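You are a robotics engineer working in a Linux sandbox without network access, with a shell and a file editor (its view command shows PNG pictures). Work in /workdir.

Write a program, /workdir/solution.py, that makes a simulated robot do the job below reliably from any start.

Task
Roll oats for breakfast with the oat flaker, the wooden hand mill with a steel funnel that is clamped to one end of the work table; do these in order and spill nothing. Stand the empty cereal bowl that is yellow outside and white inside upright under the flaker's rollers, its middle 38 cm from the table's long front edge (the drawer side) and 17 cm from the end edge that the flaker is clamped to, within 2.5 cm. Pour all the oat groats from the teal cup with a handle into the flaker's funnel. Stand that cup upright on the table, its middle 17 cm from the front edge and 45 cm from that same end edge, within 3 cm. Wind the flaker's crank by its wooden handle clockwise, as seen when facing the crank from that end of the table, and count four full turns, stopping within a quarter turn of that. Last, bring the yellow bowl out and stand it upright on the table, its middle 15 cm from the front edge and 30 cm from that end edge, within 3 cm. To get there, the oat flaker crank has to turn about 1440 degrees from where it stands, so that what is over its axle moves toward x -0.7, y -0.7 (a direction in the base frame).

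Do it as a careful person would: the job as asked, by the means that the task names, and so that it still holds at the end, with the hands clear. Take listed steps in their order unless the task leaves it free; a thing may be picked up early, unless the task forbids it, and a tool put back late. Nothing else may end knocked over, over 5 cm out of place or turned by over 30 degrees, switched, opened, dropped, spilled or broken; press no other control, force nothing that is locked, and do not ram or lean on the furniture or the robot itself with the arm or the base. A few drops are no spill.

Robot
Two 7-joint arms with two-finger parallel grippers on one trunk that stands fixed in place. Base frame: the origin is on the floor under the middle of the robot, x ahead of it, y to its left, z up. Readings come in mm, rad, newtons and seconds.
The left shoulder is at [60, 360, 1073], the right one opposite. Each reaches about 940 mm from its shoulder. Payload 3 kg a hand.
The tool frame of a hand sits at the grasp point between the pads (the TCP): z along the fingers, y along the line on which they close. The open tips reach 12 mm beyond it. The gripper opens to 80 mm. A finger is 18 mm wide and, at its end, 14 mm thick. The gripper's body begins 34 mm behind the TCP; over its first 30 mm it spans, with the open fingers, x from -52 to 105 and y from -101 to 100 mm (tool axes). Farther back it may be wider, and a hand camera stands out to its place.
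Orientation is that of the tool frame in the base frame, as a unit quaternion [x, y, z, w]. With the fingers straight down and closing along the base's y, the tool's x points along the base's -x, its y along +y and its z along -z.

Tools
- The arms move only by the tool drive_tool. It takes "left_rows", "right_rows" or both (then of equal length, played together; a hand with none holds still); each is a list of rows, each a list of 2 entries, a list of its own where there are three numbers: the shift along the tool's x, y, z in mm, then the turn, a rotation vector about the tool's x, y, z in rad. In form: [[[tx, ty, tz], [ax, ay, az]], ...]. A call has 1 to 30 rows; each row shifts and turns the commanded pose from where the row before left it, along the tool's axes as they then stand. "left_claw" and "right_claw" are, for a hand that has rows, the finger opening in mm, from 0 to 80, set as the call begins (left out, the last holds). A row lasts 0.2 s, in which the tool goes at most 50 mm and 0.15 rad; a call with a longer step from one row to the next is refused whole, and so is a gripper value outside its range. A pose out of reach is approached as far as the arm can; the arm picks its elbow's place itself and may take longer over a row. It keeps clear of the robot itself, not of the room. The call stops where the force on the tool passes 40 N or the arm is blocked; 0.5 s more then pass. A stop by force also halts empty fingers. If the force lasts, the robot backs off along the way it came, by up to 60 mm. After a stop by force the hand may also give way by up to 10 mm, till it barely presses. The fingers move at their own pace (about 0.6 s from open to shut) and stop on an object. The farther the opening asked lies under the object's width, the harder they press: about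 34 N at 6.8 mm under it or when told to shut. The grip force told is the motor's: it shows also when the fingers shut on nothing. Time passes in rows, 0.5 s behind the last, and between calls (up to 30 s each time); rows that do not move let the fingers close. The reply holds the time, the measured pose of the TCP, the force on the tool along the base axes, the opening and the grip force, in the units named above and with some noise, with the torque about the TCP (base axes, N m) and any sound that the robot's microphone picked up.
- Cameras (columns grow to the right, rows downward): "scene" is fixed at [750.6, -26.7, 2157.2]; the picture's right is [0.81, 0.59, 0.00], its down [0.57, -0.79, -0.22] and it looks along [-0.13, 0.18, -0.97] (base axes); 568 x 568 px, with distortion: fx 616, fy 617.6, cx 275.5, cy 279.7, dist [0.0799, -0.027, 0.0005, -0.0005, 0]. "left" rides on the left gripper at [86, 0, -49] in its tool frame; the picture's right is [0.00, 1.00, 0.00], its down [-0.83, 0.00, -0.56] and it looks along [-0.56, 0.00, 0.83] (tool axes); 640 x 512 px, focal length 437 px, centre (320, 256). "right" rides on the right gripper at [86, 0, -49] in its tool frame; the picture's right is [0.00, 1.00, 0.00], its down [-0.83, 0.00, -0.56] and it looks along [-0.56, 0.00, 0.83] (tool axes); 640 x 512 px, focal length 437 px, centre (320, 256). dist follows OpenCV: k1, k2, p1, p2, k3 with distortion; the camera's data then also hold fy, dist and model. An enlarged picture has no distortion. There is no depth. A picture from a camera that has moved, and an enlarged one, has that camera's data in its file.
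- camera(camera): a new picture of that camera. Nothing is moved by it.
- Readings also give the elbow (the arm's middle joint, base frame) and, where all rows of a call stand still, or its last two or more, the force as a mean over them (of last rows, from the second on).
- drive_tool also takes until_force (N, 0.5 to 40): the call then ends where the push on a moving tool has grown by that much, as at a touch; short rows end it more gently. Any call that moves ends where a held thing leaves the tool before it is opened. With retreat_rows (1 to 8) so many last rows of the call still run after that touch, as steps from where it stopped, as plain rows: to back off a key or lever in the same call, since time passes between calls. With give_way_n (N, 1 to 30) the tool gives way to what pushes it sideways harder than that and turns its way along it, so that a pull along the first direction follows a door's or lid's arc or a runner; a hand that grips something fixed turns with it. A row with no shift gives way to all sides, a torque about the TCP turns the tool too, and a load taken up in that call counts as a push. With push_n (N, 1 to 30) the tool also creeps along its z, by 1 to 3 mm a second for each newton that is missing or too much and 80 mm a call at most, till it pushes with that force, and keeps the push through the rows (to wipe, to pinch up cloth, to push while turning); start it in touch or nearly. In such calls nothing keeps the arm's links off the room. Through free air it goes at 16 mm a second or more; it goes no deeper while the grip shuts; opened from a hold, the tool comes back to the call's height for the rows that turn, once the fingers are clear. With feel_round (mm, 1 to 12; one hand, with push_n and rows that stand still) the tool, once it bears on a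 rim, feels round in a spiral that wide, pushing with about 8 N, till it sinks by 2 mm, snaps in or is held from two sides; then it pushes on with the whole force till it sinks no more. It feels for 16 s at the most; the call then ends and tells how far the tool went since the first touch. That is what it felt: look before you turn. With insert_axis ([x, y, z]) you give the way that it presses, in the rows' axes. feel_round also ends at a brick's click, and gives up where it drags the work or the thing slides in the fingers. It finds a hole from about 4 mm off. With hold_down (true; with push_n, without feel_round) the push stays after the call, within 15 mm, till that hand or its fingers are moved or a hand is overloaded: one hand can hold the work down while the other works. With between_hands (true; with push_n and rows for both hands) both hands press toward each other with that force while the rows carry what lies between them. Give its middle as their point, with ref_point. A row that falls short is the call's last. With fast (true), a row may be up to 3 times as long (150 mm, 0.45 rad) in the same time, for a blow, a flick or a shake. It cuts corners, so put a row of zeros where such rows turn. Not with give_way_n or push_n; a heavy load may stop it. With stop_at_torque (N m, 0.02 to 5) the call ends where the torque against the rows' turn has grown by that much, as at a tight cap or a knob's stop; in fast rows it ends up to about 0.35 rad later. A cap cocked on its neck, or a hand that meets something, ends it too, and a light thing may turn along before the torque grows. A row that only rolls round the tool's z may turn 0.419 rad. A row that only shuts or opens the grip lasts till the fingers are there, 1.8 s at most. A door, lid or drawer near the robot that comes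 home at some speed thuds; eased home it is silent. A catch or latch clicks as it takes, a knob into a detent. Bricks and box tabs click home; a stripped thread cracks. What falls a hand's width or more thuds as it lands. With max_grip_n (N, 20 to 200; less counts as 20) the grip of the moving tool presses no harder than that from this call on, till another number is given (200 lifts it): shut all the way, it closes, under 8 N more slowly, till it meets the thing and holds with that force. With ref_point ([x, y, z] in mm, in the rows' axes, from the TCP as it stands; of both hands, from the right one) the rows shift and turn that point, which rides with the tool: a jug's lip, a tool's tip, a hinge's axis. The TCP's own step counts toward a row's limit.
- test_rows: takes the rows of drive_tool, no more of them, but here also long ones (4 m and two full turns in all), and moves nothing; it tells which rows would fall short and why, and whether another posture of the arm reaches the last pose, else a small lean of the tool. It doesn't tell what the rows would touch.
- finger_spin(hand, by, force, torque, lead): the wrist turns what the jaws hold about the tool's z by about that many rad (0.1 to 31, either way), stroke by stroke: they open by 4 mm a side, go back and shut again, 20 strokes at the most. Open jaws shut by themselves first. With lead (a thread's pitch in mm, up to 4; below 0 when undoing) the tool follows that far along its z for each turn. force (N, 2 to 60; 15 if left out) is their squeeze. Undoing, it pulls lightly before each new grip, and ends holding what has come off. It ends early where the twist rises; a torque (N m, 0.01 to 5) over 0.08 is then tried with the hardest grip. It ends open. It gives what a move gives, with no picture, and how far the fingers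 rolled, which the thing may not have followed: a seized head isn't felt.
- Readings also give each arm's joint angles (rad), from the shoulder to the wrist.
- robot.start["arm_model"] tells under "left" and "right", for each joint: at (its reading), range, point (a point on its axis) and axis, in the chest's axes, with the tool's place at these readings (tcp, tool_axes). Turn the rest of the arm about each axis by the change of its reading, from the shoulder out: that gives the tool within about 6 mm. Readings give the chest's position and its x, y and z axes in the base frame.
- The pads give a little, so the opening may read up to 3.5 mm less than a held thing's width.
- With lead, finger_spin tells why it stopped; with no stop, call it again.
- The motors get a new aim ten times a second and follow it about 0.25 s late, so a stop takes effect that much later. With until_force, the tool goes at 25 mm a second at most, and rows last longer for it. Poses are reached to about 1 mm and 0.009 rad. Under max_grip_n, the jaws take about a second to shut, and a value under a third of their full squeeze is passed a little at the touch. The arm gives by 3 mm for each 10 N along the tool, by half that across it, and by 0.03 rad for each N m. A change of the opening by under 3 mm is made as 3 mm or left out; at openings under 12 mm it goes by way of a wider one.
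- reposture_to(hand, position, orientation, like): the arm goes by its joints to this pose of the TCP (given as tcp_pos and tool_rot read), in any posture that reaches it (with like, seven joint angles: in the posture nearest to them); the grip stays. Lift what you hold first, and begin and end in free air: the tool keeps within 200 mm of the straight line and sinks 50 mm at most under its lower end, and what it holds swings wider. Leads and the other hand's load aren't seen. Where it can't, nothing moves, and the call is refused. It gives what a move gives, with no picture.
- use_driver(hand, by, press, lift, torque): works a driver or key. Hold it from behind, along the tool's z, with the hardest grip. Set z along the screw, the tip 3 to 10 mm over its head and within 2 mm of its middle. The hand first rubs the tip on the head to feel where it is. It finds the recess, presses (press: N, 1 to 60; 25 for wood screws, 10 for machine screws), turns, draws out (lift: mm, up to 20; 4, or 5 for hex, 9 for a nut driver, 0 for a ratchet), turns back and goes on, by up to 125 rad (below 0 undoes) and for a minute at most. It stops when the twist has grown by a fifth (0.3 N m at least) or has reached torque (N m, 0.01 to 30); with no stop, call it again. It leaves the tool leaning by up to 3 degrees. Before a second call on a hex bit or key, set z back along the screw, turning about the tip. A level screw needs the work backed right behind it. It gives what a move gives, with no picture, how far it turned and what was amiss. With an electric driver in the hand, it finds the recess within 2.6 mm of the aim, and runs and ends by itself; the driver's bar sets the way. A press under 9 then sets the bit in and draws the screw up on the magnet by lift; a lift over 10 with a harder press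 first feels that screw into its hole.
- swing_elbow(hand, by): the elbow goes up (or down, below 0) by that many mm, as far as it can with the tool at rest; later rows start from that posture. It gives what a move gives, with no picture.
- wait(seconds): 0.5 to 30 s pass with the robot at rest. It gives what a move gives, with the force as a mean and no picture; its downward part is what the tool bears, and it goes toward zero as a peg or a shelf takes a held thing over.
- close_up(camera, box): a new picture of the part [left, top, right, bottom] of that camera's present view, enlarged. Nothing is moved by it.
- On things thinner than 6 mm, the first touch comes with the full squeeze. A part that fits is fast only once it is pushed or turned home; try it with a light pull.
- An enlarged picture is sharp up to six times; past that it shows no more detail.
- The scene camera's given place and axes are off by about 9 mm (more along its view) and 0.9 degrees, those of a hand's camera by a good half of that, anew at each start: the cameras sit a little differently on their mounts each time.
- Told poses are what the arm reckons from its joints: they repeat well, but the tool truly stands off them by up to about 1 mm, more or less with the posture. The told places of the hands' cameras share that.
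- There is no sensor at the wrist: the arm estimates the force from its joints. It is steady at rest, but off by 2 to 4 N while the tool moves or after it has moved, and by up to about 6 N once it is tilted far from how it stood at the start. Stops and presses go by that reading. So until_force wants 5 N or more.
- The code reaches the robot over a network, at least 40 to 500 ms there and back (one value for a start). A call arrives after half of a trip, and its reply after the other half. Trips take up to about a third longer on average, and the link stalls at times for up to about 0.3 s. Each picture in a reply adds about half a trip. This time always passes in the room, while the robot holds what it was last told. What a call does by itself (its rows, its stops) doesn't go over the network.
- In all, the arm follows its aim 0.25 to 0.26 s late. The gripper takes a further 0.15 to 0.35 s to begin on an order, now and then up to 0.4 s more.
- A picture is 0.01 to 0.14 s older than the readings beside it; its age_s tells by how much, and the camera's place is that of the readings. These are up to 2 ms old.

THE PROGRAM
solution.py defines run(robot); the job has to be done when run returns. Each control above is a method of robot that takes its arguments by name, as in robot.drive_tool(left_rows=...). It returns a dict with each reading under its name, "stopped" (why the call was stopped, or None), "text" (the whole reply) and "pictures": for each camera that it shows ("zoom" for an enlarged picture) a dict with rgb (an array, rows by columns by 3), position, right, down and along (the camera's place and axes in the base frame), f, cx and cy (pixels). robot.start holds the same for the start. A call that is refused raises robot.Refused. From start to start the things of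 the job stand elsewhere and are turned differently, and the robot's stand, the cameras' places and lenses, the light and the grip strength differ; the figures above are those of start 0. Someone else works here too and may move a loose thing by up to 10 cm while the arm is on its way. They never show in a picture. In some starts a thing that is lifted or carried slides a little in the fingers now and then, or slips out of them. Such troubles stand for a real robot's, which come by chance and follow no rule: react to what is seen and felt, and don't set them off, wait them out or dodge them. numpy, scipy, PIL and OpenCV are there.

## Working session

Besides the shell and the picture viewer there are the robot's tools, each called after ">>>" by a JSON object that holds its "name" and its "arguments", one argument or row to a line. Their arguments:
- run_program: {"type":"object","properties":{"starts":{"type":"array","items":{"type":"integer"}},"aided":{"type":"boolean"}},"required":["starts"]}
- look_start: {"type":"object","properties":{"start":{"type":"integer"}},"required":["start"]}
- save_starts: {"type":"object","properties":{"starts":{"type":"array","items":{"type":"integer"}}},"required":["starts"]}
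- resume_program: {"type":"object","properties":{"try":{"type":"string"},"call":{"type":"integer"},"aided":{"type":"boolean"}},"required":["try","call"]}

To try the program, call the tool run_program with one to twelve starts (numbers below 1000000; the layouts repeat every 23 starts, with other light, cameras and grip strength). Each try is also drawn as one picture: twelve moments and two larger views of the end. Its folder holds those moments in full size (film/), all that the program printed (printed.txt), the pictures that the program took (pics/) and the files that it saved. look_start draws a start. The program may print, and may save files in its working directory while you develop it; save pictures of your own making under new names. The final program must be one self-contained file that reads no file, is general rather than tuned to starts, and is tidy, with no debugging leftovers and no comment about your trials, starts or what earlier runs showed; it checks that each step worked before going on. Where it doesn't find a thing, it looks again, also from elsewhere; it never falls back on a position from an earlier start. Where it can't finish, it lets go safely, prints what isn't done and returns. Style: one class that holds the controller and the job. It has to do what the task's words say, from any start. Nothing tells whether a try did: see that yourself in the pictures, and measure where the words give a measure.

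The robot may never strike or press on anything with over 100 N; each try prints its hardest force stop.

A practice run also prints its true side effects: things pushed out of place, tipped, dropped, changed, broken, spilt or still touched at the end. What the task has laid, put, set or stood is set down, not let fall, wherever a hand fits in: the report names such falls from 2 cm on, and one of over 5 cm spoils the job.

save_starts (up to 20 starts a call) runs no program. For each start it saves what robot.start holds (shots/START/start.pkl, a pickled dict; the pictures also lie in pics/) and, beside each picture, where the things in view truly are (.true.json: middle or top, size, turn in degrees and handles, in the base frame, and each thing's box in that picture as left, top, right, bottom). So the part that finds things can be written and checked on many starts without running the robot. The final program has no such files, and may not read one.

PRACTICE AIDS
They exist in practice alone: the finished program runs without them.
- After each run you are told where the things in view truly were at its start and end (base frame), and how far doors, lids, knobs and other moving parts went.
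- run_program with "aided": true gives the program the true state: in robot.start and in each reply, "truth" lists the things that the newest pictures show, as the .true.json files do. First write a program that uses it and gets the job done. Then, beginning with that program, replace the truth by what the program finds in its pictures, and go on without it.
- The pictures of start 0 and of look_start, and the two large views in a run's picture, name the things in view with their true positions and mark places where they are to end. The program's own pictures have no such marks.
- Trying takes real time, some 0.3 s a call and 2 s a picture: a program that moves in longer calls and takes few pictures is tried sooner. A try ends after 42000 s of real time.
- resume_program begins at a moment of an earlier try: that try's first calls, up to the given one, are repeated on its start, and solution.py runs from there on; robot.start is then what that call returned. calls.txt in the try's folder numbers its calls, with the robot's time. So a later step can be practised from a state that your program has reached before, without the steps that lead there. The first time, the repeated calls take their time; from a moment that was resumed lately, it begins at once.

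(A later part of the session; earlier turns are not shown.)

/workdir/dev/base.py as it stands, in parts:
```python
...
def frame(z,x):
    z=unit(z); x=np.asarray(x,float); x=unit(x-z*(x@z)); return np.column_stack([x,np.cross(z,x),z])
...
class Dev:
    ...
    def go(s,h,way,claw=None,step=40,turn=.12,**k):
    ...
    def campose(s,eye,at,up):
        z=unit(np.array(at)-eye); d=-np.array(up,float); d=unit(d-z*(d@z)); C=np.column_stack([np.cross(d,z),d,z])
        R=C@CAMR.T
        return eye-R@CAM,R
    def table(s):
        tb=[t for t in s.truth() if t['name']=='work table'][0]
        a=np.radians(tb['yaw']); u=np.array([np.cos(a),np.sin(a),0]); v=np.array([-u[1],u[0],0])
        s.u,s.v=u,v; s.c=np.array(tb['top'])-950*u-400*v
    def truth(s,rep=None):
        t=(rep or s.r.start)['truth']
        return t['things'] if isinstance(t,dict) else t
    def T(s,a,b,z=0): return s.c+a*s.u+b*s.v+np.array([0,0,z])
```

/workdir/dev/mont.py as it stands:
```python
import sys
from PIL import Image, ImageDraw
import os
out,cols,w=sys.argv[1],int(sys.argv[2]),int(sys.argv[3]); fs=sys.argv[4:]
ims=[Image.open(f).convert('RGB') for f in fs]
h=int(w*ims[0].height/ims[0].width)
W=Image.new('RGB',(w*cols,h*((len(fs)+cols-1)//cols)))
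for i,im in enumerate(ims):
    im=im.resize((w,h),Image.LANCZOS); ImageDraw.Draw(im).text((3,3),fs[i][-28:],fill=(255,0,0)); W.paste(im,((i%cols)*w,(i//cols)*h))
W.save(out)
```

View /tmp/a.png

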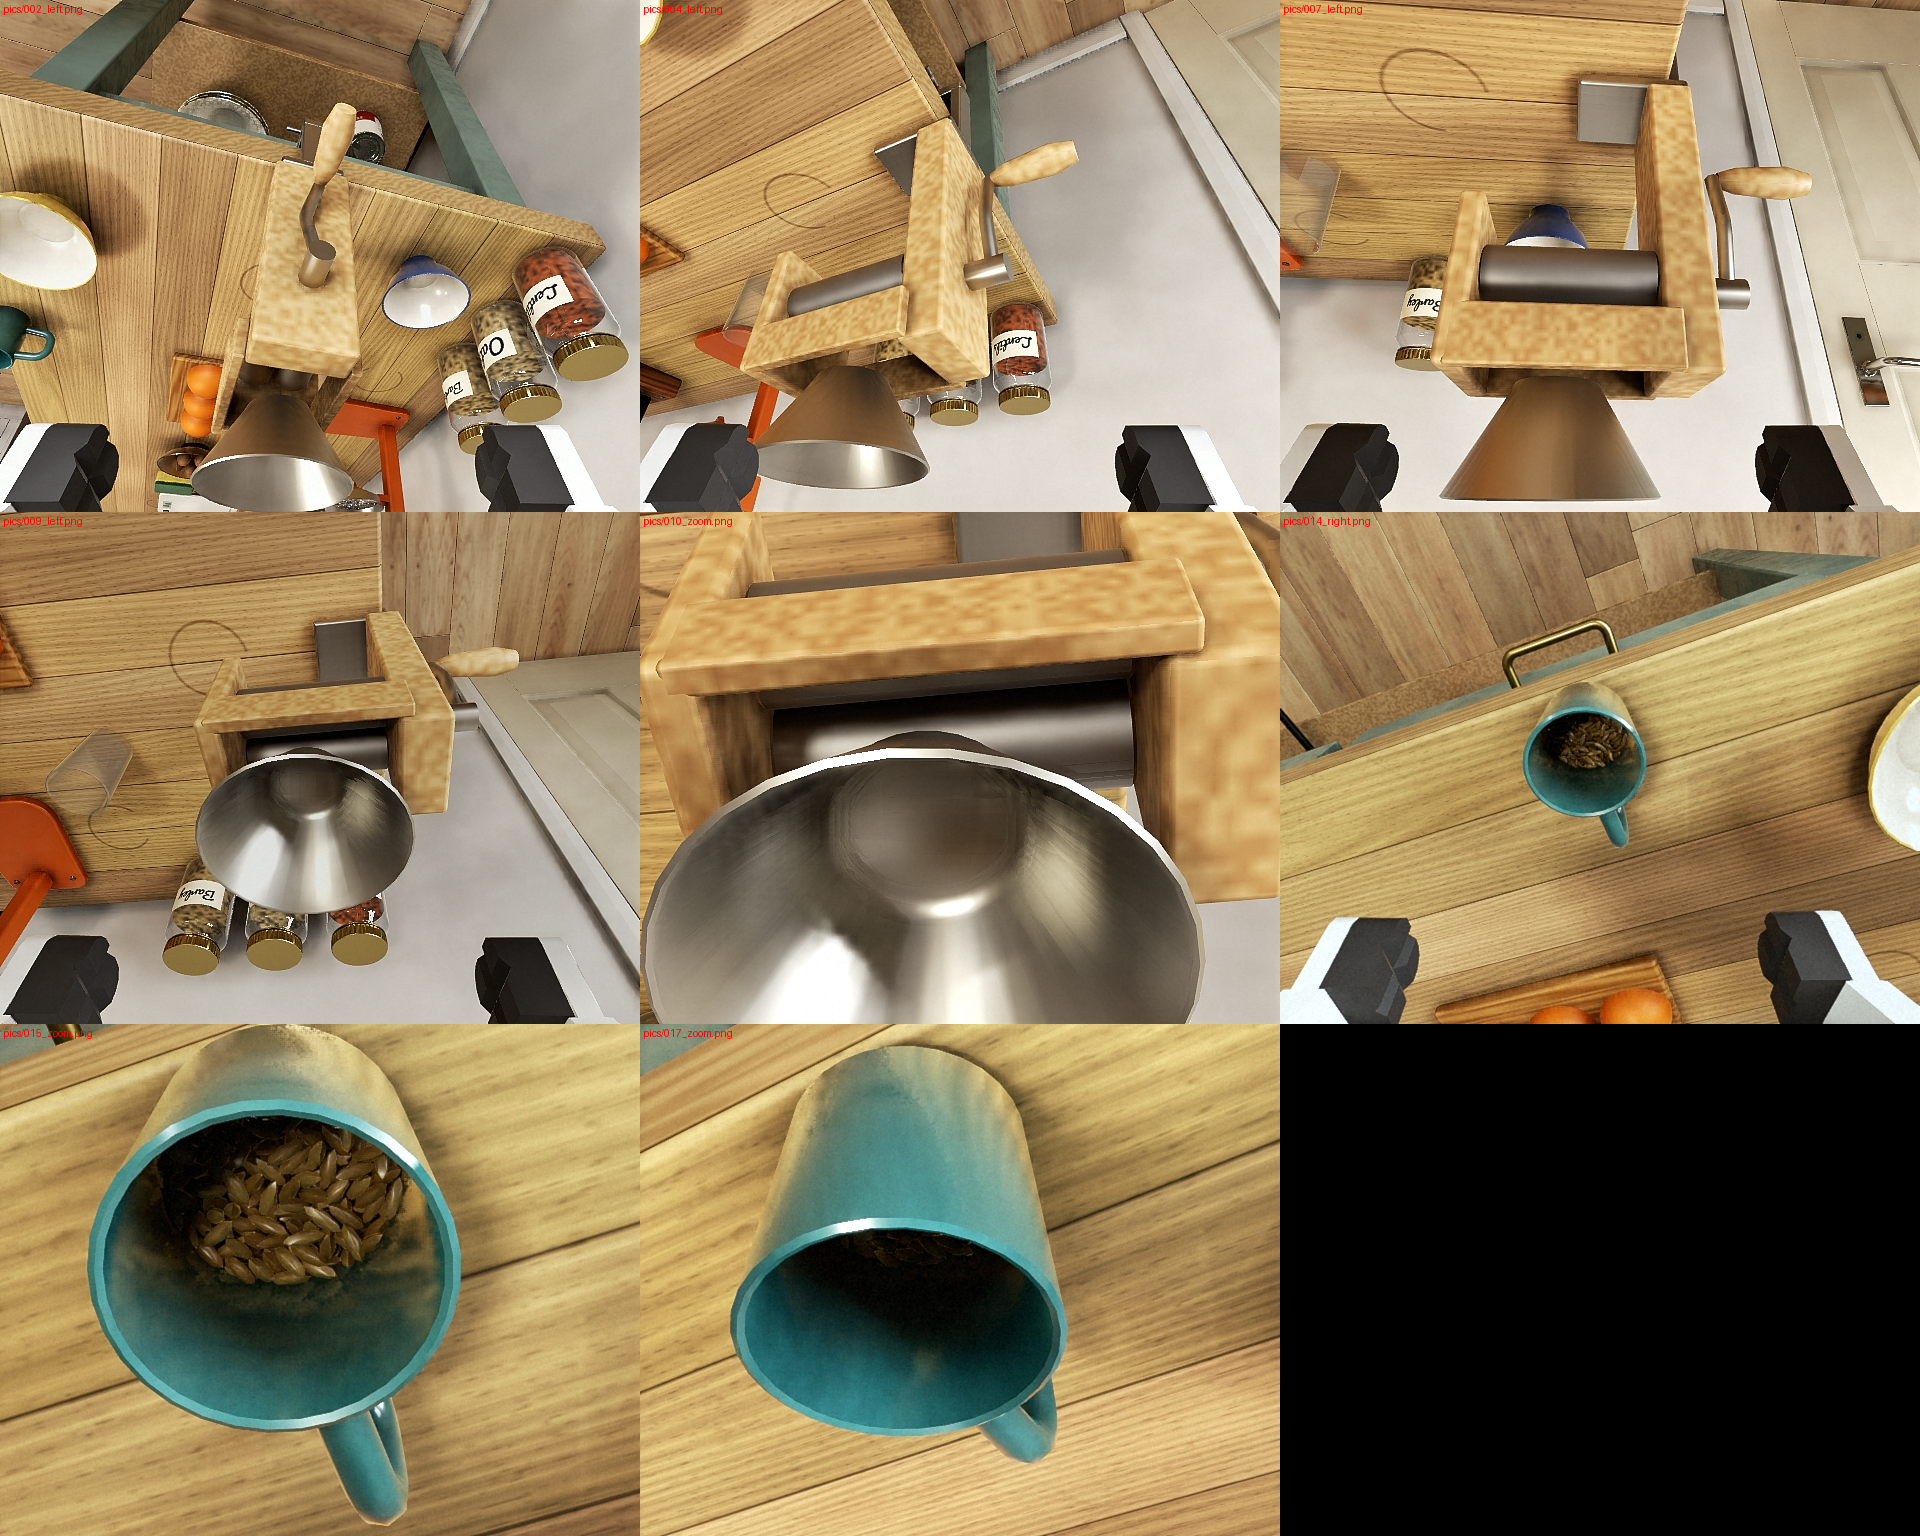

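View /workdir/runs/003_start0/film.png

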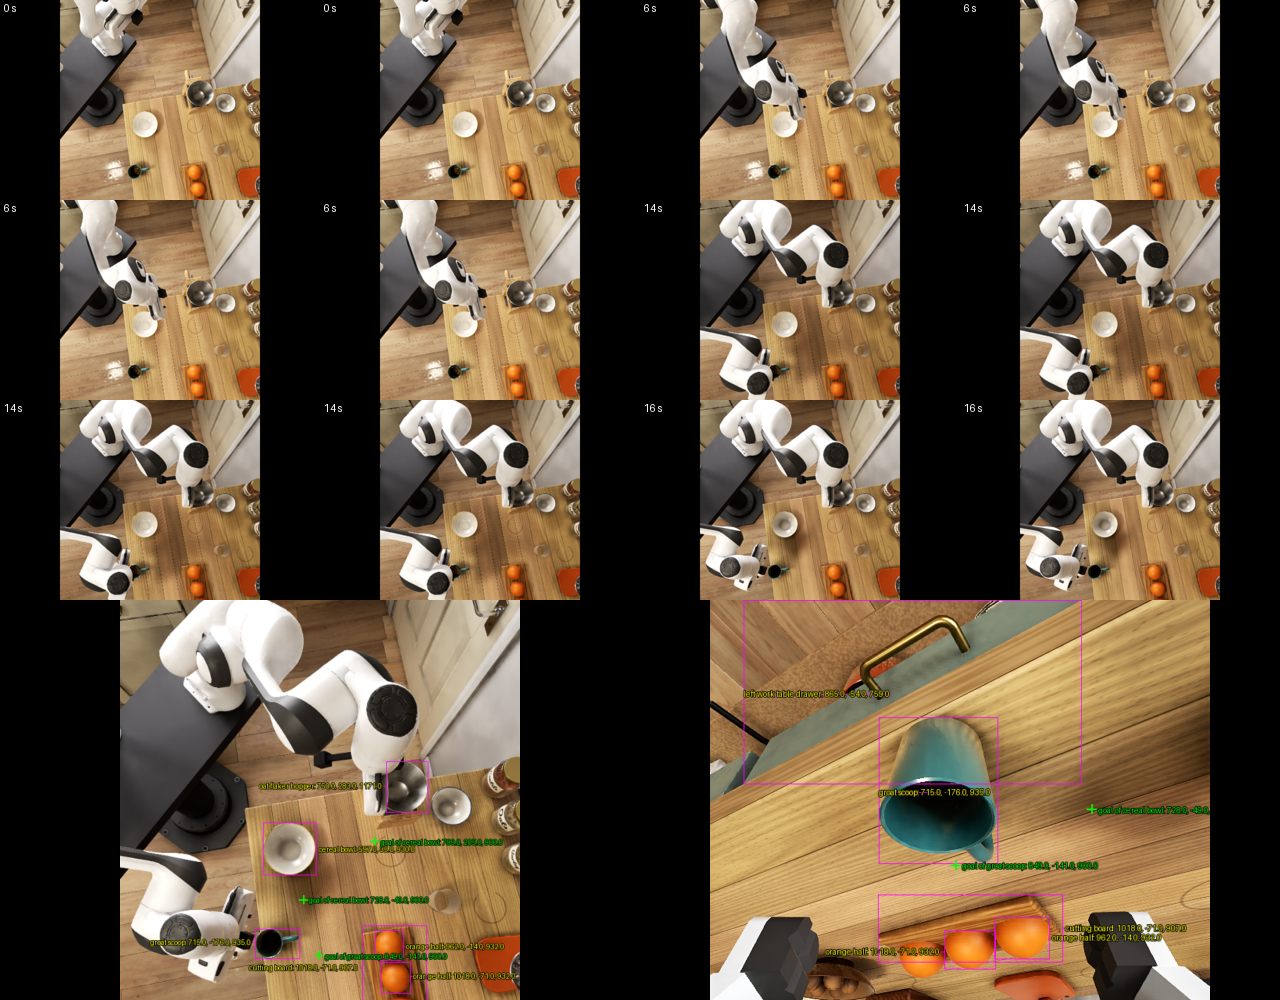

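```bash
cd /workdir; cat > dev/meas.py <<'E'
import json,numpy as np,cv2
u=np.array([1,-1,0])/2**.5; v=np.array([1,1,0])/2**.5; B=np.column_stack([u,v,[0,0,1]])
def cam(f):
    j=json.load(open(f.replace('.png','.json'))); return j
def ray(j,x,y):
    d=np.array(j['along'])+np.array(j['right'])*(x-j['cx'])/j['f']+np.array(j['down'])*(y-j['cy'])/j['f']
    return np.array(j['position']),d/np.linalg.norm(d)
def proj(j,P):
    d=np.atleast_2d(P)-np.array(j['position']); z=d@np.array(j['along'])
    return np.column_stack([j['cx']+j['f']*(d@np.array(j['right']))/z,j['cy']+j['f']*(d@np.array(j['down']))/z])
def tri(obs):
    A=0;b=0
    for j,x,y in obs:
        p,d=ray(j,x,y); M=np.eye(3)-np.outer(d,d); A=A+M; b=b+M@p
    return np.linalg.solve(A,b)
def box(lo,hi):
    import itertools
    P=np.array(list(itertools.product(*zip(lo,hi))),float)
    return [(P[a],P[b]) for a in range(8) for b in range(a) if (P[a]!=P[b]).sum()==1]
def circ(c,r,ax=2,n=32):
    t=np.linspace(0,2*np.pi,n+1); P=np.tile(np.array(c,float),(n+1,1)); i,k=[a for a in range(3) if a!=ax]
    P[:,i]+=r*np.cos(t); P[:,k]+=r*np.sin(t); return list(zip(P[:-1],P[1:]))
def draw(f,segs,c,sc=2):
    j=cam(f); im=cv2.resize(cv2.imread(f),None,fx=sc,fy=sc)
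    for a,b in segs:
        P=proj(j,np.array([c+B@a,c+B@b]))*sc*16
        cv2.line(im,tuple(int(x) for x in P[0]),tuple(int(x) for x in P[1]),(255,0,255),1,cv2.LINE_AA,4)
    return im
E
python3 - <<'E'
import sys; sys.path.insert(0,'dev')
from meas import *
c=np.array([1365,-332,900])-950*u-400*v
D='runs/003_start0/pics/'
j2,j4,j7,j9=[cam(D+f'{n:03d}_left.png') for n in (2,4,7,9)]
def t(n,obs): print(n,np.round(B.T@(tri(obs)-c),1))
t('handle end',[(j2,343,104),(j4,1076-640,151),(j7,1810-1280,183),(j9,519,658-512)])
t('handle root',[(j2,322,181),(j4,993-640,178),(j7,1718-1280,182)])
t('hub end',[(j2,322,250),(j4,1009-640,266),(j7,1748-1280,293)])
t('post top front outer',[(j2,245,349),(j4,948-640,342),(j7,1725-1280,375),(j9,453,710-512)])
t('post bottom front outer',[(j2,275,166),(j4,949-640,120),(j7,1690-1280,86),(j9,398,611-512)])
t('post bottom front inner',[(j4,919-640,127),(j7,1651-1280,87),(j9,367,614-512)])
t('clamp front inner',[(j4,875-640,151),(j7,1579-1280,82),(j9,314,622-512)])
t('cheek bottom front outer',[(j4,780-640,254),(j7,1463-1280,194),(j9,223,661-512)])
t('cheek top front outer',[(j4,742-640,352),(j7,1432-1280,364),(j9,194,722-512)])
t('rail top front at post',[(j4,905-640,335),(j7,1686-1280,369),(j9,415,714-512)])
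t('rail bot front at post',[(j4,907-640,287),(j7,1684-1280,307),(j9,408,681-512)])
E
```

```text
handle end [-113.7  394.6   79.3]
handle root [-37.6 396.9  77.6]
hub end [-44.9 394.8 179.1]
post top front outer [ -8.3 354.7 249.2]
post bottom front outer [ -9.  356.   21.7]
post bottom front inner [ 21.5 358.3  16.3]
clamp front inner [ 78.  363.5  11.4]
cheek bottom front outer [150.  350.  134.8]
cheek top front outer [148.5 346.6 238.8]
rail top front at post [ 15.  355.8 243. ]
rail bot front at post [ 13.8 350.2 209. ]
```

```bash
cd /workdir; cat > dev/e2.py <<'E'
def run(robot):
    d=Dev(robot); d.table()
    Z=np.array([0,0,1.]); u,v=d.u,d.v
    cup=np.array([t for t in d.truth() if t['name']=='groat scoop'][0]['centre'])
    bowl=np.array([t for t in d.truth() if t['name']=='cereal bowl'][0]['centre'])
    # side views
    r=d.go('right',[d.campose(cup-300*u-150*v+60*Z+[0,0,60],cup,-Z)])
    robot.close_up(camera='right',box=[220,176,420,336])
    r=d.go('right',[d.campose(bowl-330*v+40*Z,bowl,-Z)])
    robot.close_up(camera='right',box=[190,152,450,360])
    r=d.go('right',[d.campose(bowl-100*v+300*Z,bowl,-v)])
    robot.close_up(camera='right',box=[170,136,470,376])
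    # look at the left hand
    r=d.go('right',[d.campose(np.array([330,-150,1300.]),np.array([400,276,1520]),-Z)])
    robot.camera(camera='right')
    # crank
    a=np.radians(45)
    R=frame(np.cos(a)*u-np.sin(a)*Z,-u)
    H=d.T(-80,400,75)
    d.go('left',[(H-120*R[:,2]+100*Z,R)])
    robot.camera(camera='left')
    d.go('left',[(H-60*R[:,2],R)],claw=60)
    robot.camera(camera='left')
    d.go('left',[(H-3*R[:,2],R)],step=15)
    robot.camera(camera='left')
    r=robot.drive_tool(left_rows=[[[0,0,0],[0,0,0]]]*5,left_claw=0,max_grip_n=25); print(r['text'])
    robot.camera(camera='left')
    robot.camera(camera='scene')
    for k in range(12):
        way=[(H-3*R[:,2]+100*(Z+np.sin(t)*v-np.cos(t)*Z),R) for t in np.radians(k*30+np.arange(1,4)*10)]
        r=d.go('left',way)
        print('   torque',r['left_torque'],[t.get('now') for t in d.truth(r) if 'crank' in t['name']], r['left_grasp_force'])
        if r['stopped']: print(r['text']); break
        if k%3==2: robot.camera(camera='left')
    r=robot.drive_tool(left_rows=[[[0,0,0],[0,0,0]]]*3,left_claw=60)
    d.go('left',[(H-100*R[:,2],R)])
    robot.camera(camera='left')
    pickle.dump([{k:v for k,v in r.items() if k!='pictures'} for r in d.log],open('log.pkl','wb'))
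E
cat dev/base.py dev/e2.py > solution.py
```

```text
(no output)
```

>>> {"name": "run_program", "arguments": {
  "starts": [0],
  "aided": true
}}

```text
start 0: the program ran to its end; ended at 43 s after 36 calls; force stops 0; side effects: none; picture: runs/004_start0/film.png
truly, at the start (base frame, mm): cereal bowl middle [597.0, 35.0, 930.0], turned 152.0 degrees; work table top [1365.0, -332.0, 900.0], turned -45.0 degrees; groat scoop middle [715.0, -176.0, 935.0], turned -135.0 degrees; oat flaker hopper middle [750.0, 283.0, 1171.0], turned -135.0 degrees; oat flaker crank middle [652.0, 379.0, 1014.0], turned to 0.0 degrees (shut 0.0, open 360.0)
truly, at the end (base frame, mm): cereal bowl middle [597.0, 35.0, 930.0], turned 152.0 degrees; groat scoop middle [715.0, -176.0, 935.0], turned -135.0 degrees; oat flaker hopper middle [750.0, 283.0, 1171.0], turned -135.0 degrees; oat flaker crank middle [653.0, 381.0, 1014.0], turned to 362.0 degrees (shut 0.0, open 360.0); porridge bowl middle [894.0, 393.0, 931.0], turned -58.0 degrees; lentils jar middle [972.0, 542.0, 975.0], turned -45.0 degrees
truly, parts that move: oat flaker crank turns from 0 (shut) to 360 (open) degrees: 0 at the start, 0 to 362 on the way, 362 at the end
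 z of: [1.571, -4.014]
chest position: [-0.1, -0.0, 1073.1]
chest axes: [[1.0, 0.0, 0.0], [0.0, 1.0, 0.0], [0.0, 0.0, 1.0]]
left t 24.9 at [669.7 431.5 989.2] err 2.3 rot err 0.005 q [0.578, 0.288, -0.85, 2.136, 1.358, 0.867, -1.984] F [-2.9, -4.5, -3.0] w 27.2 []
   torque [0.19, -0.36, 0.09] [29.3] 19.3
left t 26.1 at [ 695.1  456.3 1027. ] err 3.1 rot err 0.005 q [0.524, 0.323, -0.866, 2.011, 1.281, 0.958, -1.888] F [-6.7, -6.4, -0.4] w 26.8 []
   torque [0.12, -0.24, -0.1] [57.5] 17.6
left t 27.6 at [ 706.1  466.9 1075.1] err 2.6 rot err 0.002 q [0.515, 0.286, -0.885, 1.936, 1.185, 0.998, -1.78] F [-6.0, -7.0, -2.5] w 26.6 []
   torque [0.21, -0.22, -0.14] [86.2] 17.2
left t 28.9 at [ 700.2  461.  1127.5] err 4.3 rot err 0.014 q [0.56, 0.168, -0.902, 1.93, 1.061, 0.976, -1.672] F [8.3, -1.7, -0.8] w 25.9 []
   torque [0.23, -0.24, -0.22] [113.8] 17.6
left t 30.1 at [ 673.5  437.2 1173.2] err 10.7 rot err 0.024 q [0.632, -0.051, -0.878, 2.016, 0.846, 0.874, -1.51] F [21.7, 4.3, 17.0] w 25.6 []
   torque [0.36, -0.56, -0.1] [145.9] 19.2
left t 31.8 at [ 630.1  396.5 1179.2] err 5.6 rot err 0.025 q [0.675, -0.264, -0.808, 2.175, 0.628, 0.78, -1.316] F [2.2, -0.6, 17.7] w 27.5 []
   torque [0.31, 0.22, -0.05] [182.1] 19.8
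left t 33.1 at [ 598.3  363.4 1157.7] err 6.3 rot err 0.007 q [0.641, -0.382, -0.698, 2.356, 0.593, 0.627, -1.274] F [-2.6, 2.3, 5.1] w 26.8 []
   torque [0.33, -0.1, 0.13] [209.8] 17.5
left t 34.3 at [ 575.8  338.2 1124.7] err 3.5 rot err 0.006 q [0.648, -0.424, -0.651, 2.487, 0.62, 0.51, -1.286] F [5.9, 5.4, -2.1] w 26.3 []
   torque [0.19, 0.01, -0.1] [236.5] 19.1
left t 35.5 at [ 564.9  326.2 1078.6] err 1.8 rot err 0.008 q [0.747, -0.407, -0.716, 2.569, 0.744, 0.391, -1.421] F [8.7, 5.2, 3.2] w 26.2 []
   torque [0.17, -0.06, -0.01] [264.9] 18.3
left t 36.9 at [ 571.3  332.2 1026.9] err 5.1 rot err 0.012 q [0.948, -0.305, -0.92, 2.552, 0.988, 0.349, -1.688] F [-6.4, -1.2, 2.6] w 26.2 []
   torque [0.37, -0.23, 0.19] [294.8] 17.6
left t 38.1 at [598.2 358.2 984.9] err 7.2 rot err 0.014 q [1.11, -0.01, -1.183, 2.421, 1.332, 0.586, -1.984] F [-11.7, -6.9, -14.6] w 26.2 []
   torque [0.04, -0.48, 0.05] [327.9] 17.7
left t 39.3 at [638.7 397.8 977. ] err 3.5 rot err 0.008 q [0.962, 0.307, -1.183, 2.264, 1.48, 0.883, -2.035] F [0.7, -7.0, -13.0] w 27.1 []
   torque [-0.28, -0.56, 0.1] [361.8] 21.9
left t 42.6 at [ 585.4  449.3 1050.8] err 6.0 rot err 0.012 q [0.86, -0.305, -1.114, 2.423, 0.773, 0.578, -1.672] F [-0.6, -1.3, 0.3] w 60.0 []
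```

```bash
cd /workdir/runs/004_start0; ls . pics | tr '\n' ' '; head -32 printed.txt | cut -c1-220;  python3 /workdir/dev/mont.py /tmp/a.png 4 480 $(ls pics/*.png | grep -v 000_ | head -12)
```

```text
.: calls.txt film film.png log.pkl pics printed.txt solution.py  pics: 000_left.json 000_left.png 000_right.json 000_right.png 000_scene.json 000_scene.png 002_zoom.json 002_zoom.png 005_zoom.json 005_zoom.png 007_zoom.json 007_zoom.png 010_right.json 010_right.png 012_left.json 012_left.png 014_left.json 014_left.png 017_left.json 017_left.png 019_left.json 019_left.png 020_scene.json 020_scene.png 024_left.json 024_left.png 029_left.json 029_left.png 034_left.json 034_left.png 038_left.json 038_left.png 042_left.json 042_left.png right t 2.9 at [ 490.1 -100.6 1066. ] err 0.4 rot err 0.005 q [0.284, -0.271, 0.346, 2.485, -0.716, 0.651, 1.477] F [-0.7, 0.1, 0.6] w 80.0 []
right t 6.2 at [ 429.5 -131.2 1001.9] err 1.2 rot err 0.006 q [1.489, -0.497, -1.176, 2.597, -2.604, 0.012, 1.988] F [0.3, -0.1, 0.8] w 80.0 []
right t 10.4 at [ 564.     2.3 1147.1] err 20.1 rot err 0.092 q [2.854, -0.876, -1.616, 1.347, -0.826, 1.855, 0.309] F [0.9, 0.5, -0.9] w 80.0 []
right t 14.2 at [ 340.5  -91.6 1379.8] err 1.1 rot err 0.005 q [1.868, -1.527, -0.81, 2.585, -0.96, 0.464, 0.084] F [-0.9, -0.1, 0.0] w 80.0 []
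left t 17.1 at [ 576.8  456.4 1159.7] err 0.2 rot err 0.002 q [0.435, -0.374, -0.716, 2.311, 0.62, 0.81, -1.447] F [-0.8, -1.1, -0.5] w 80.0 []
left t 18.7 at [ 606.7  426.5 1017.8] err 0.4 rot err 0.002 q [0.625, -0.031, -0.857, 2.354, 1.145, 0.698, -1.904] F [-0.8, -0.2, -0.7] w 60.0 []
left t 20.3 at [634.8 398.8 977.5] err 1.1 rot err 0.002 q [0.625, 0.166, -0.806, 2.281, 1.372, 0.738, -2.016] F [-1.0, -1.8, 0.7] w 60.0 []
time_s: 23.4
left_tcp_pos: [634.7, 398.6, 977.2]
left_tool_rot: [0.353, 0.854, -0.148, 0.352]
left_wrist_force: [0.3, -1.0, 0.3]
left_mean force: [-0.13, -1.04, 0.27]
left_torque: [0.1, -0.01, 0.01]
left_width: 27.6
left_grasp_force: 20.5
left_joint angles: [0.625, 0.166, -0.806, 2.279, 1.37, 0.74, -2.014]
left_elbow: [182.9, 344.9, 1374.8]
right_tcp_pos: [340.4, -91.4, 1379.5]
right_tool_rot: [-0.487, 0.572, 0.429, 0.502]
right_wrist_force: [-1.1, 0.1, 0.5]
right_mean force: [-1.01, -0.01, 0.58]
right_torque: [0.02, -0.1, -0.15]
right_width: 80.0
right_grasp_force: 0.1
right_joint angles: [1.869, -1.527, -0.81, 2.585, -0.958, 0.466, 0.084]
right_elbow: [209.0, -642.2, 1143.0]
left joints allow a turn about the tool's z of: [1.571, -4.014]
chest position: [-0.1, -0.0, 1073.1]
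chest axes: [[1.0, 0.0, 0.0], [0.0, 1.0, 0.0], [0.0, 0.0, 1.0]]
left t 24.9 at [669.7 431.5 989.2] err 2.3 rot err 0.005 q [0.578, 0.288, -0.85, 2.136, 1.358, 0.867, -1.984] F [-2.9, -4.5, -3.0] w 27.2 []
   torque [0.19, -0.36, 0.09] [29.3] 19.3
left t 26.1 at [ 695.1  456.3 1027. ] err 3.1 rot err 0.005 q [0.524, 0.323, -0.866, 2.011, 1.281, 0.958, -1.888] F [-6.7, -6.4, -0.4] w 26.8 []
```

View /tmp/a.png

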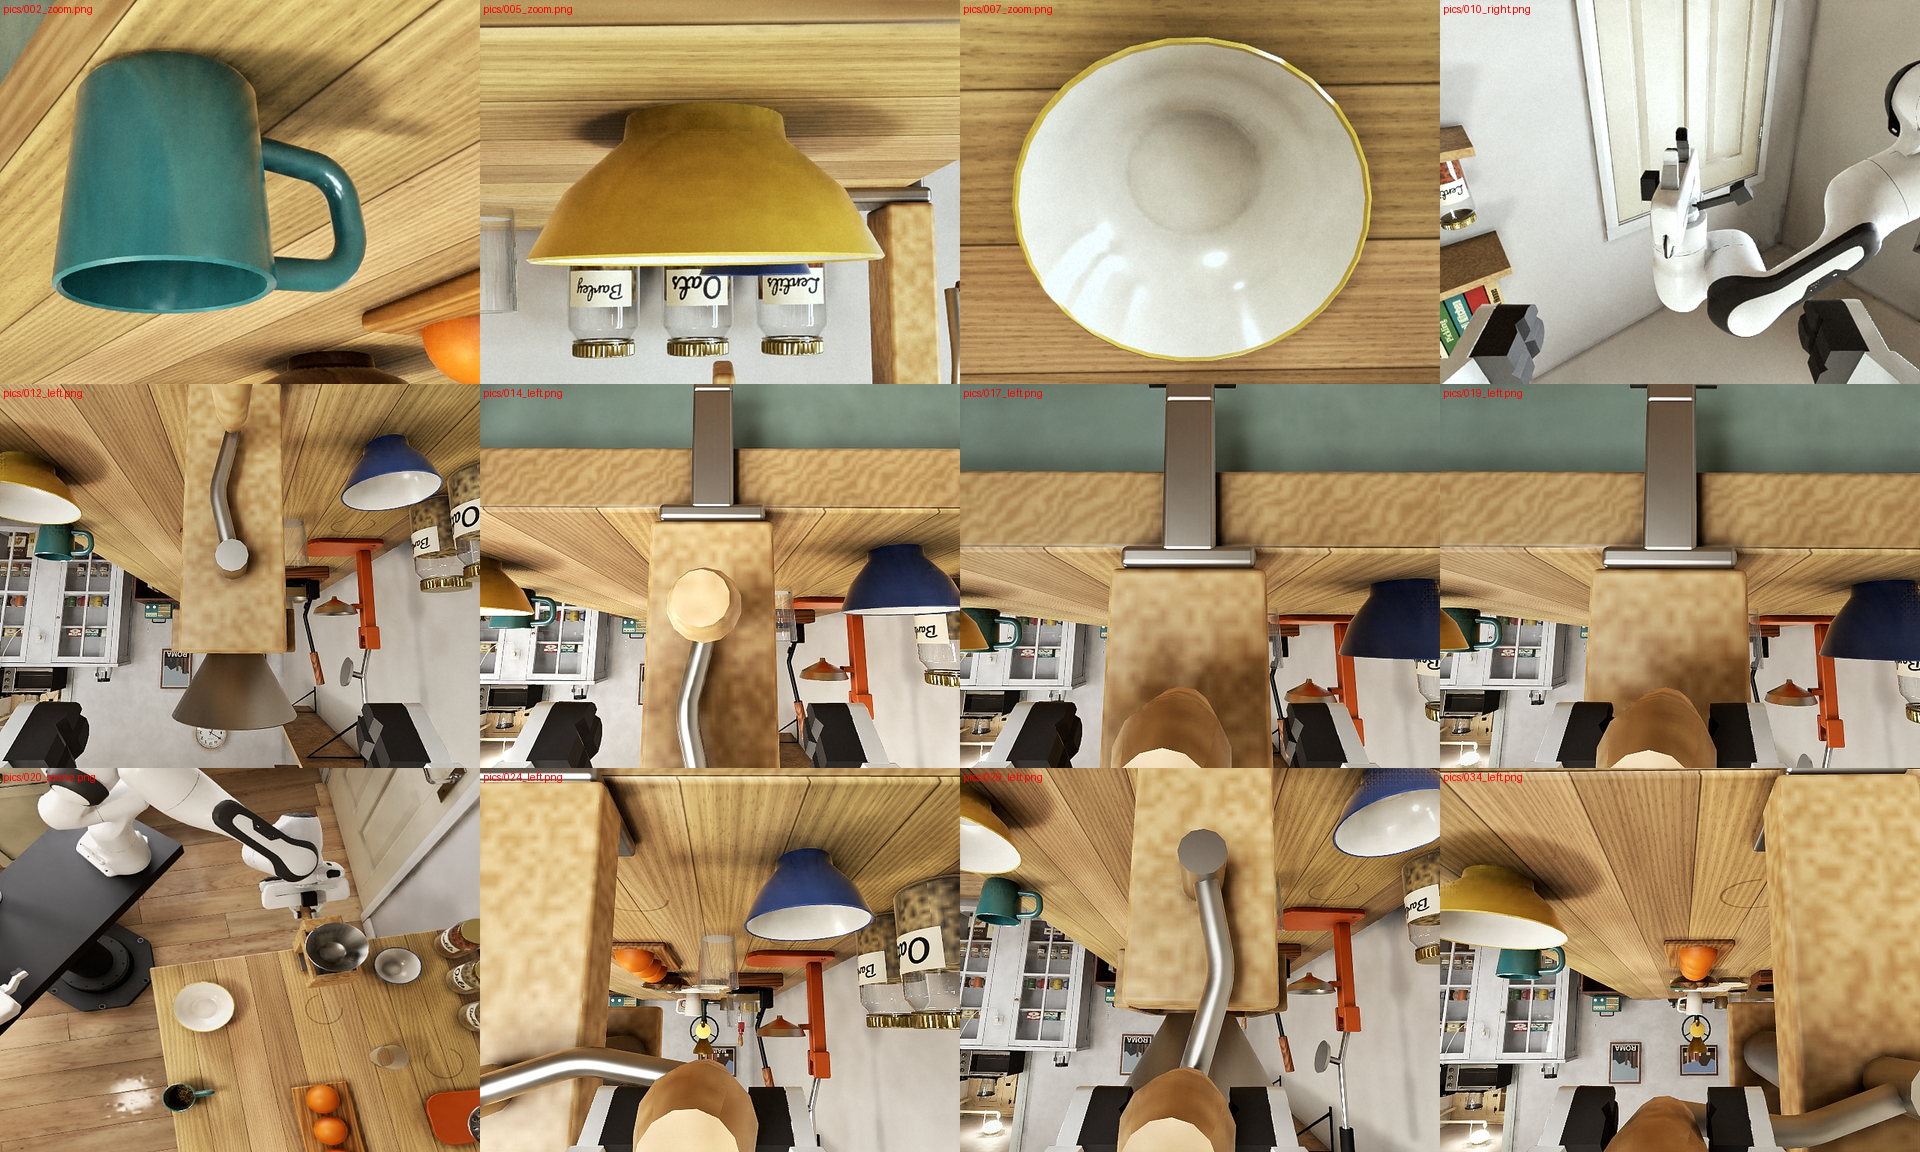

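```bash
cd /workdir; python3 - <<'E'
import sys; sys.path.insert(0,'dev')
from meas import *
c=np.array([1365,-332,900])-950*u-400*v
D='runs/004_start0/pics/'
j=cam(D+'005_zoom.png'); b=np.array([597,35,900.])
k=640/480
def prof(j,b,pts):
    for x,y in pts:
        p,d=ray(j,x*k,y*k)
        t=((b-p)[:2]@d[:2])/(d[:2]@d[:2]); q=p+t*d
        n=np.array([-d[1],d[0]])/np.hypot(*d[:2])
        print((x,y),'r %.1f z %.1f'%((q-b)[:2]@n,q[2]-900))
prof(j,b,[(48,260),(60,235),(72,213),(84,193),(97,178),(120,157),(145,138),(146,118),(404,258),(391,232),(379,210),(366,190),(352,175),(330,155),(304,138),(302,118)])
j=cam(D+'002_zoom.png')
print()
cup=np.array([715,-176,900.])-23.5*v
print(B.T@(cup-c))
for x,y in [(53,272),(276,282),(76,90),(255,97),(365,225),(350,275),(275,275),(262,150),(335,165)]:
    p,d=ray(j,x*k,y*k); t=((cup-p)@u)/(d@u); q=p+t*d; print((x,y),np.round(B.T@(q-cup),1))
im=cv2.imread(D+'005_zoom.png'); im2=cv2.imread(D+'010_right.png')[150:440,230:460]
im3=cv2.imread(D+'010_right.png')[380:512,0:160]
W=np.zeros((870,1640,3),np.uint8); W[:512,:640]=im; W[:870,640:1330]=cv2.resize(im2,None,fx=3,fy=3,interpolation=cv2.INTER_CUBIC); W[512:512+330,:400]=cv2.resize(im3,None,fx=2.5,fy=2.5)
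cv2.imwrite('/tmp/a.png',W[:,:1330])
E
python3 - <<'E'
import pickle,numpy as np,cv2
rows=[]
for s in range(0,12,2):
    r=[]
    for ss in (s,s+1):
        d=pickle.load(open(f'/workdir/shots/{ss}/start.pkl','rb'))
        r.append(d['pictures']['left' if ss%2 else 'right']['rgb'][362:,:,::-1])
    rows.append(np.hstack(r))
cv2.imwrite('/tmp/b.png',np.vstack(rows))
E
```

```text
(48, 260) r -75.2 z 60.1
(60, 235) r -70.9 z 50.4
(72, 213) r -66.6 z 41.6
(84, 193) r -62.1 z 33.5
(97, 178) r -57.2 z 27.2
(120, 157) r -48.2 z 18.3
(145, 138) r -38.3 z 10.0
(146, 118) r -38.0 z 1.7
(404, 258) r 66.3 z 58.9
(391, 232) r 61.5 z 48.7
(379, 210) r 56.9 z 39.8
(366, 190) r 51.9 z 31.6
(352, 175) r 46.5 z 25.3
(330, 155) r 37.7 z 16.8
(304, 138) r 27.2 z 9.4
(302, 118) r 26.4 z 1.0

[380.07193436  27.18925009   0.        ]
(53, 272) [ -0.  -38.5  70.9]
(276, 282) [-0.  38.7 64.8]
(76, 90) [ -0.  -34.6   9.1]
(255, 97) [-0.  31.1 -2.1]
(365, 225) [-0.  75.5 39.3]
(350, 275) [ 0.  68.3 58.8]
(275, 275) [-0.  38.3 62.4]
(262, 150) [-0.  33.8 17.7]
(335, 165) [-0.  63.7 18.2]
```

View /tmp/a.png

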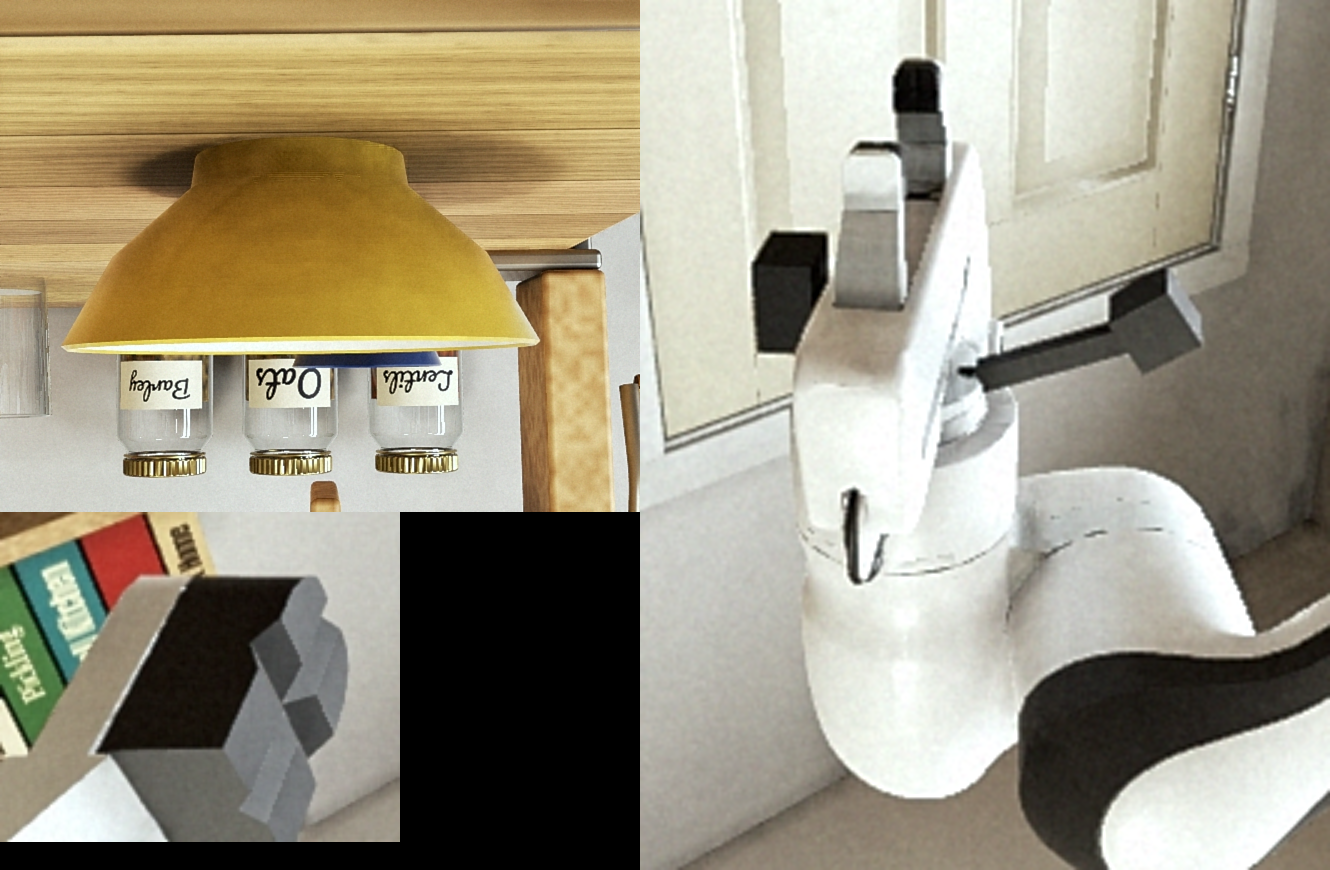

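View /tmp/b.png

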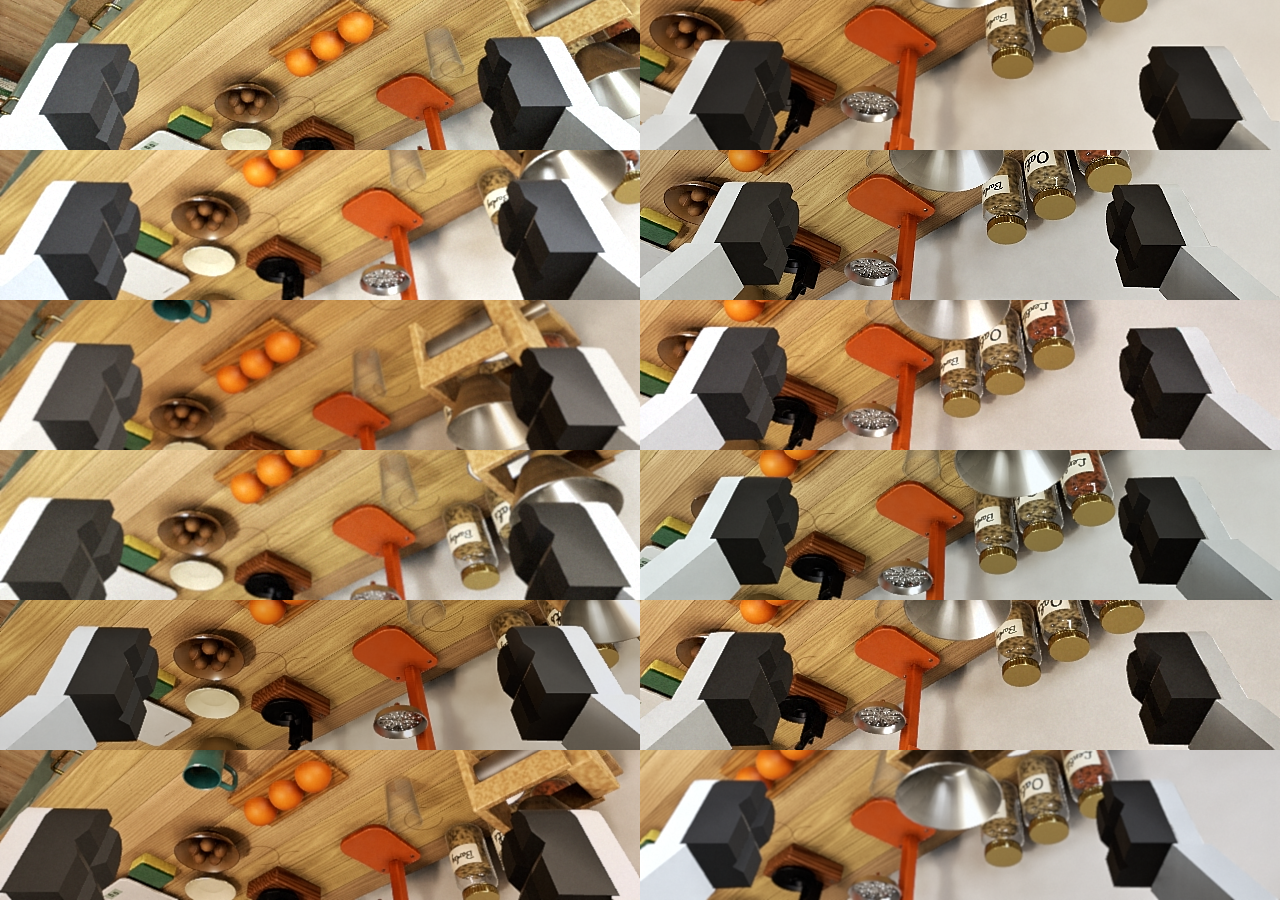

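```bash
cd /workdir; cat > dev/truth.py <<'E'
import json,pickle,numpy as np
u=np.array([1,-1,0])/2**.5; v=np.array([1,1,0])/2**.5; B=np.column_stack([u,v,[0,0,1]])
def load(s):
    T={}
    for c in ['scene','left','right']:
        for t in json.load(open(f'/workdir/shots/{s}/pics/000_{c}.true.json'))['things']: T.setdefault(t['name'],t)
    c=np.array(T['work table']['top'])-950*u-400*v
    a=np.radians(T['groat scoop']['yaw']); 
    cup=np.array(T['groat scoop']['centre'])+23.5*np.array([np.cos(a),np.sin(a),0]); cup[2]=900
    bowl=np.array(T['cereal bowl']['centre']); bowl[2]=900
    return pickle.load(open(f'/workdir/shots/{s}/start.pkl','rb')),dict(corner=c,cup=cup,bowl=bowl,hopper=np.array(T['oat flaker hopper']['centre']),T=T)
E
python3 - <<'E'
import sys; sys.path.insert(0,'/workdir/dev')
from truth import *
import cv2
tiles=[]
for s in range(24):
    d,t=load(s); p=d['pictures']['scene']
    U,V=np.meshgrid(np.arange(-160,800,3.),np.arange(820,-80,-3.))
    P=t['corner']+U[...,None]*u+V[...,None]*v-p['position']
    z=P@p['along']; x=P@p['right']/z; y=P@p['down']/z; r2=x*x+y*y; k=1+p['dist'][0]*r2+p['dist'][1]*r2*r2
    im=cv2.remap(p['rgb'],(p['cx']+p['f']*x*k).astype('f4'),(p['cy']+p['fy']*y*k).astype('f4'),cv2.INTER_LINEAR)[:,:,::-1].copy()
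    cv2.rectangle(im,(53,7),(400,273),(255,0,255),1); cv2.putText(im,str(s),(3,15),0,.5,(0,0,255))
    tiles.append(im)
cv2.imwrite('/tmp/a.png',np.vstack([np.hstack(tiles[i*6:i*6+6]) for i in range(4)]))
E
```

```text
(no output)
```

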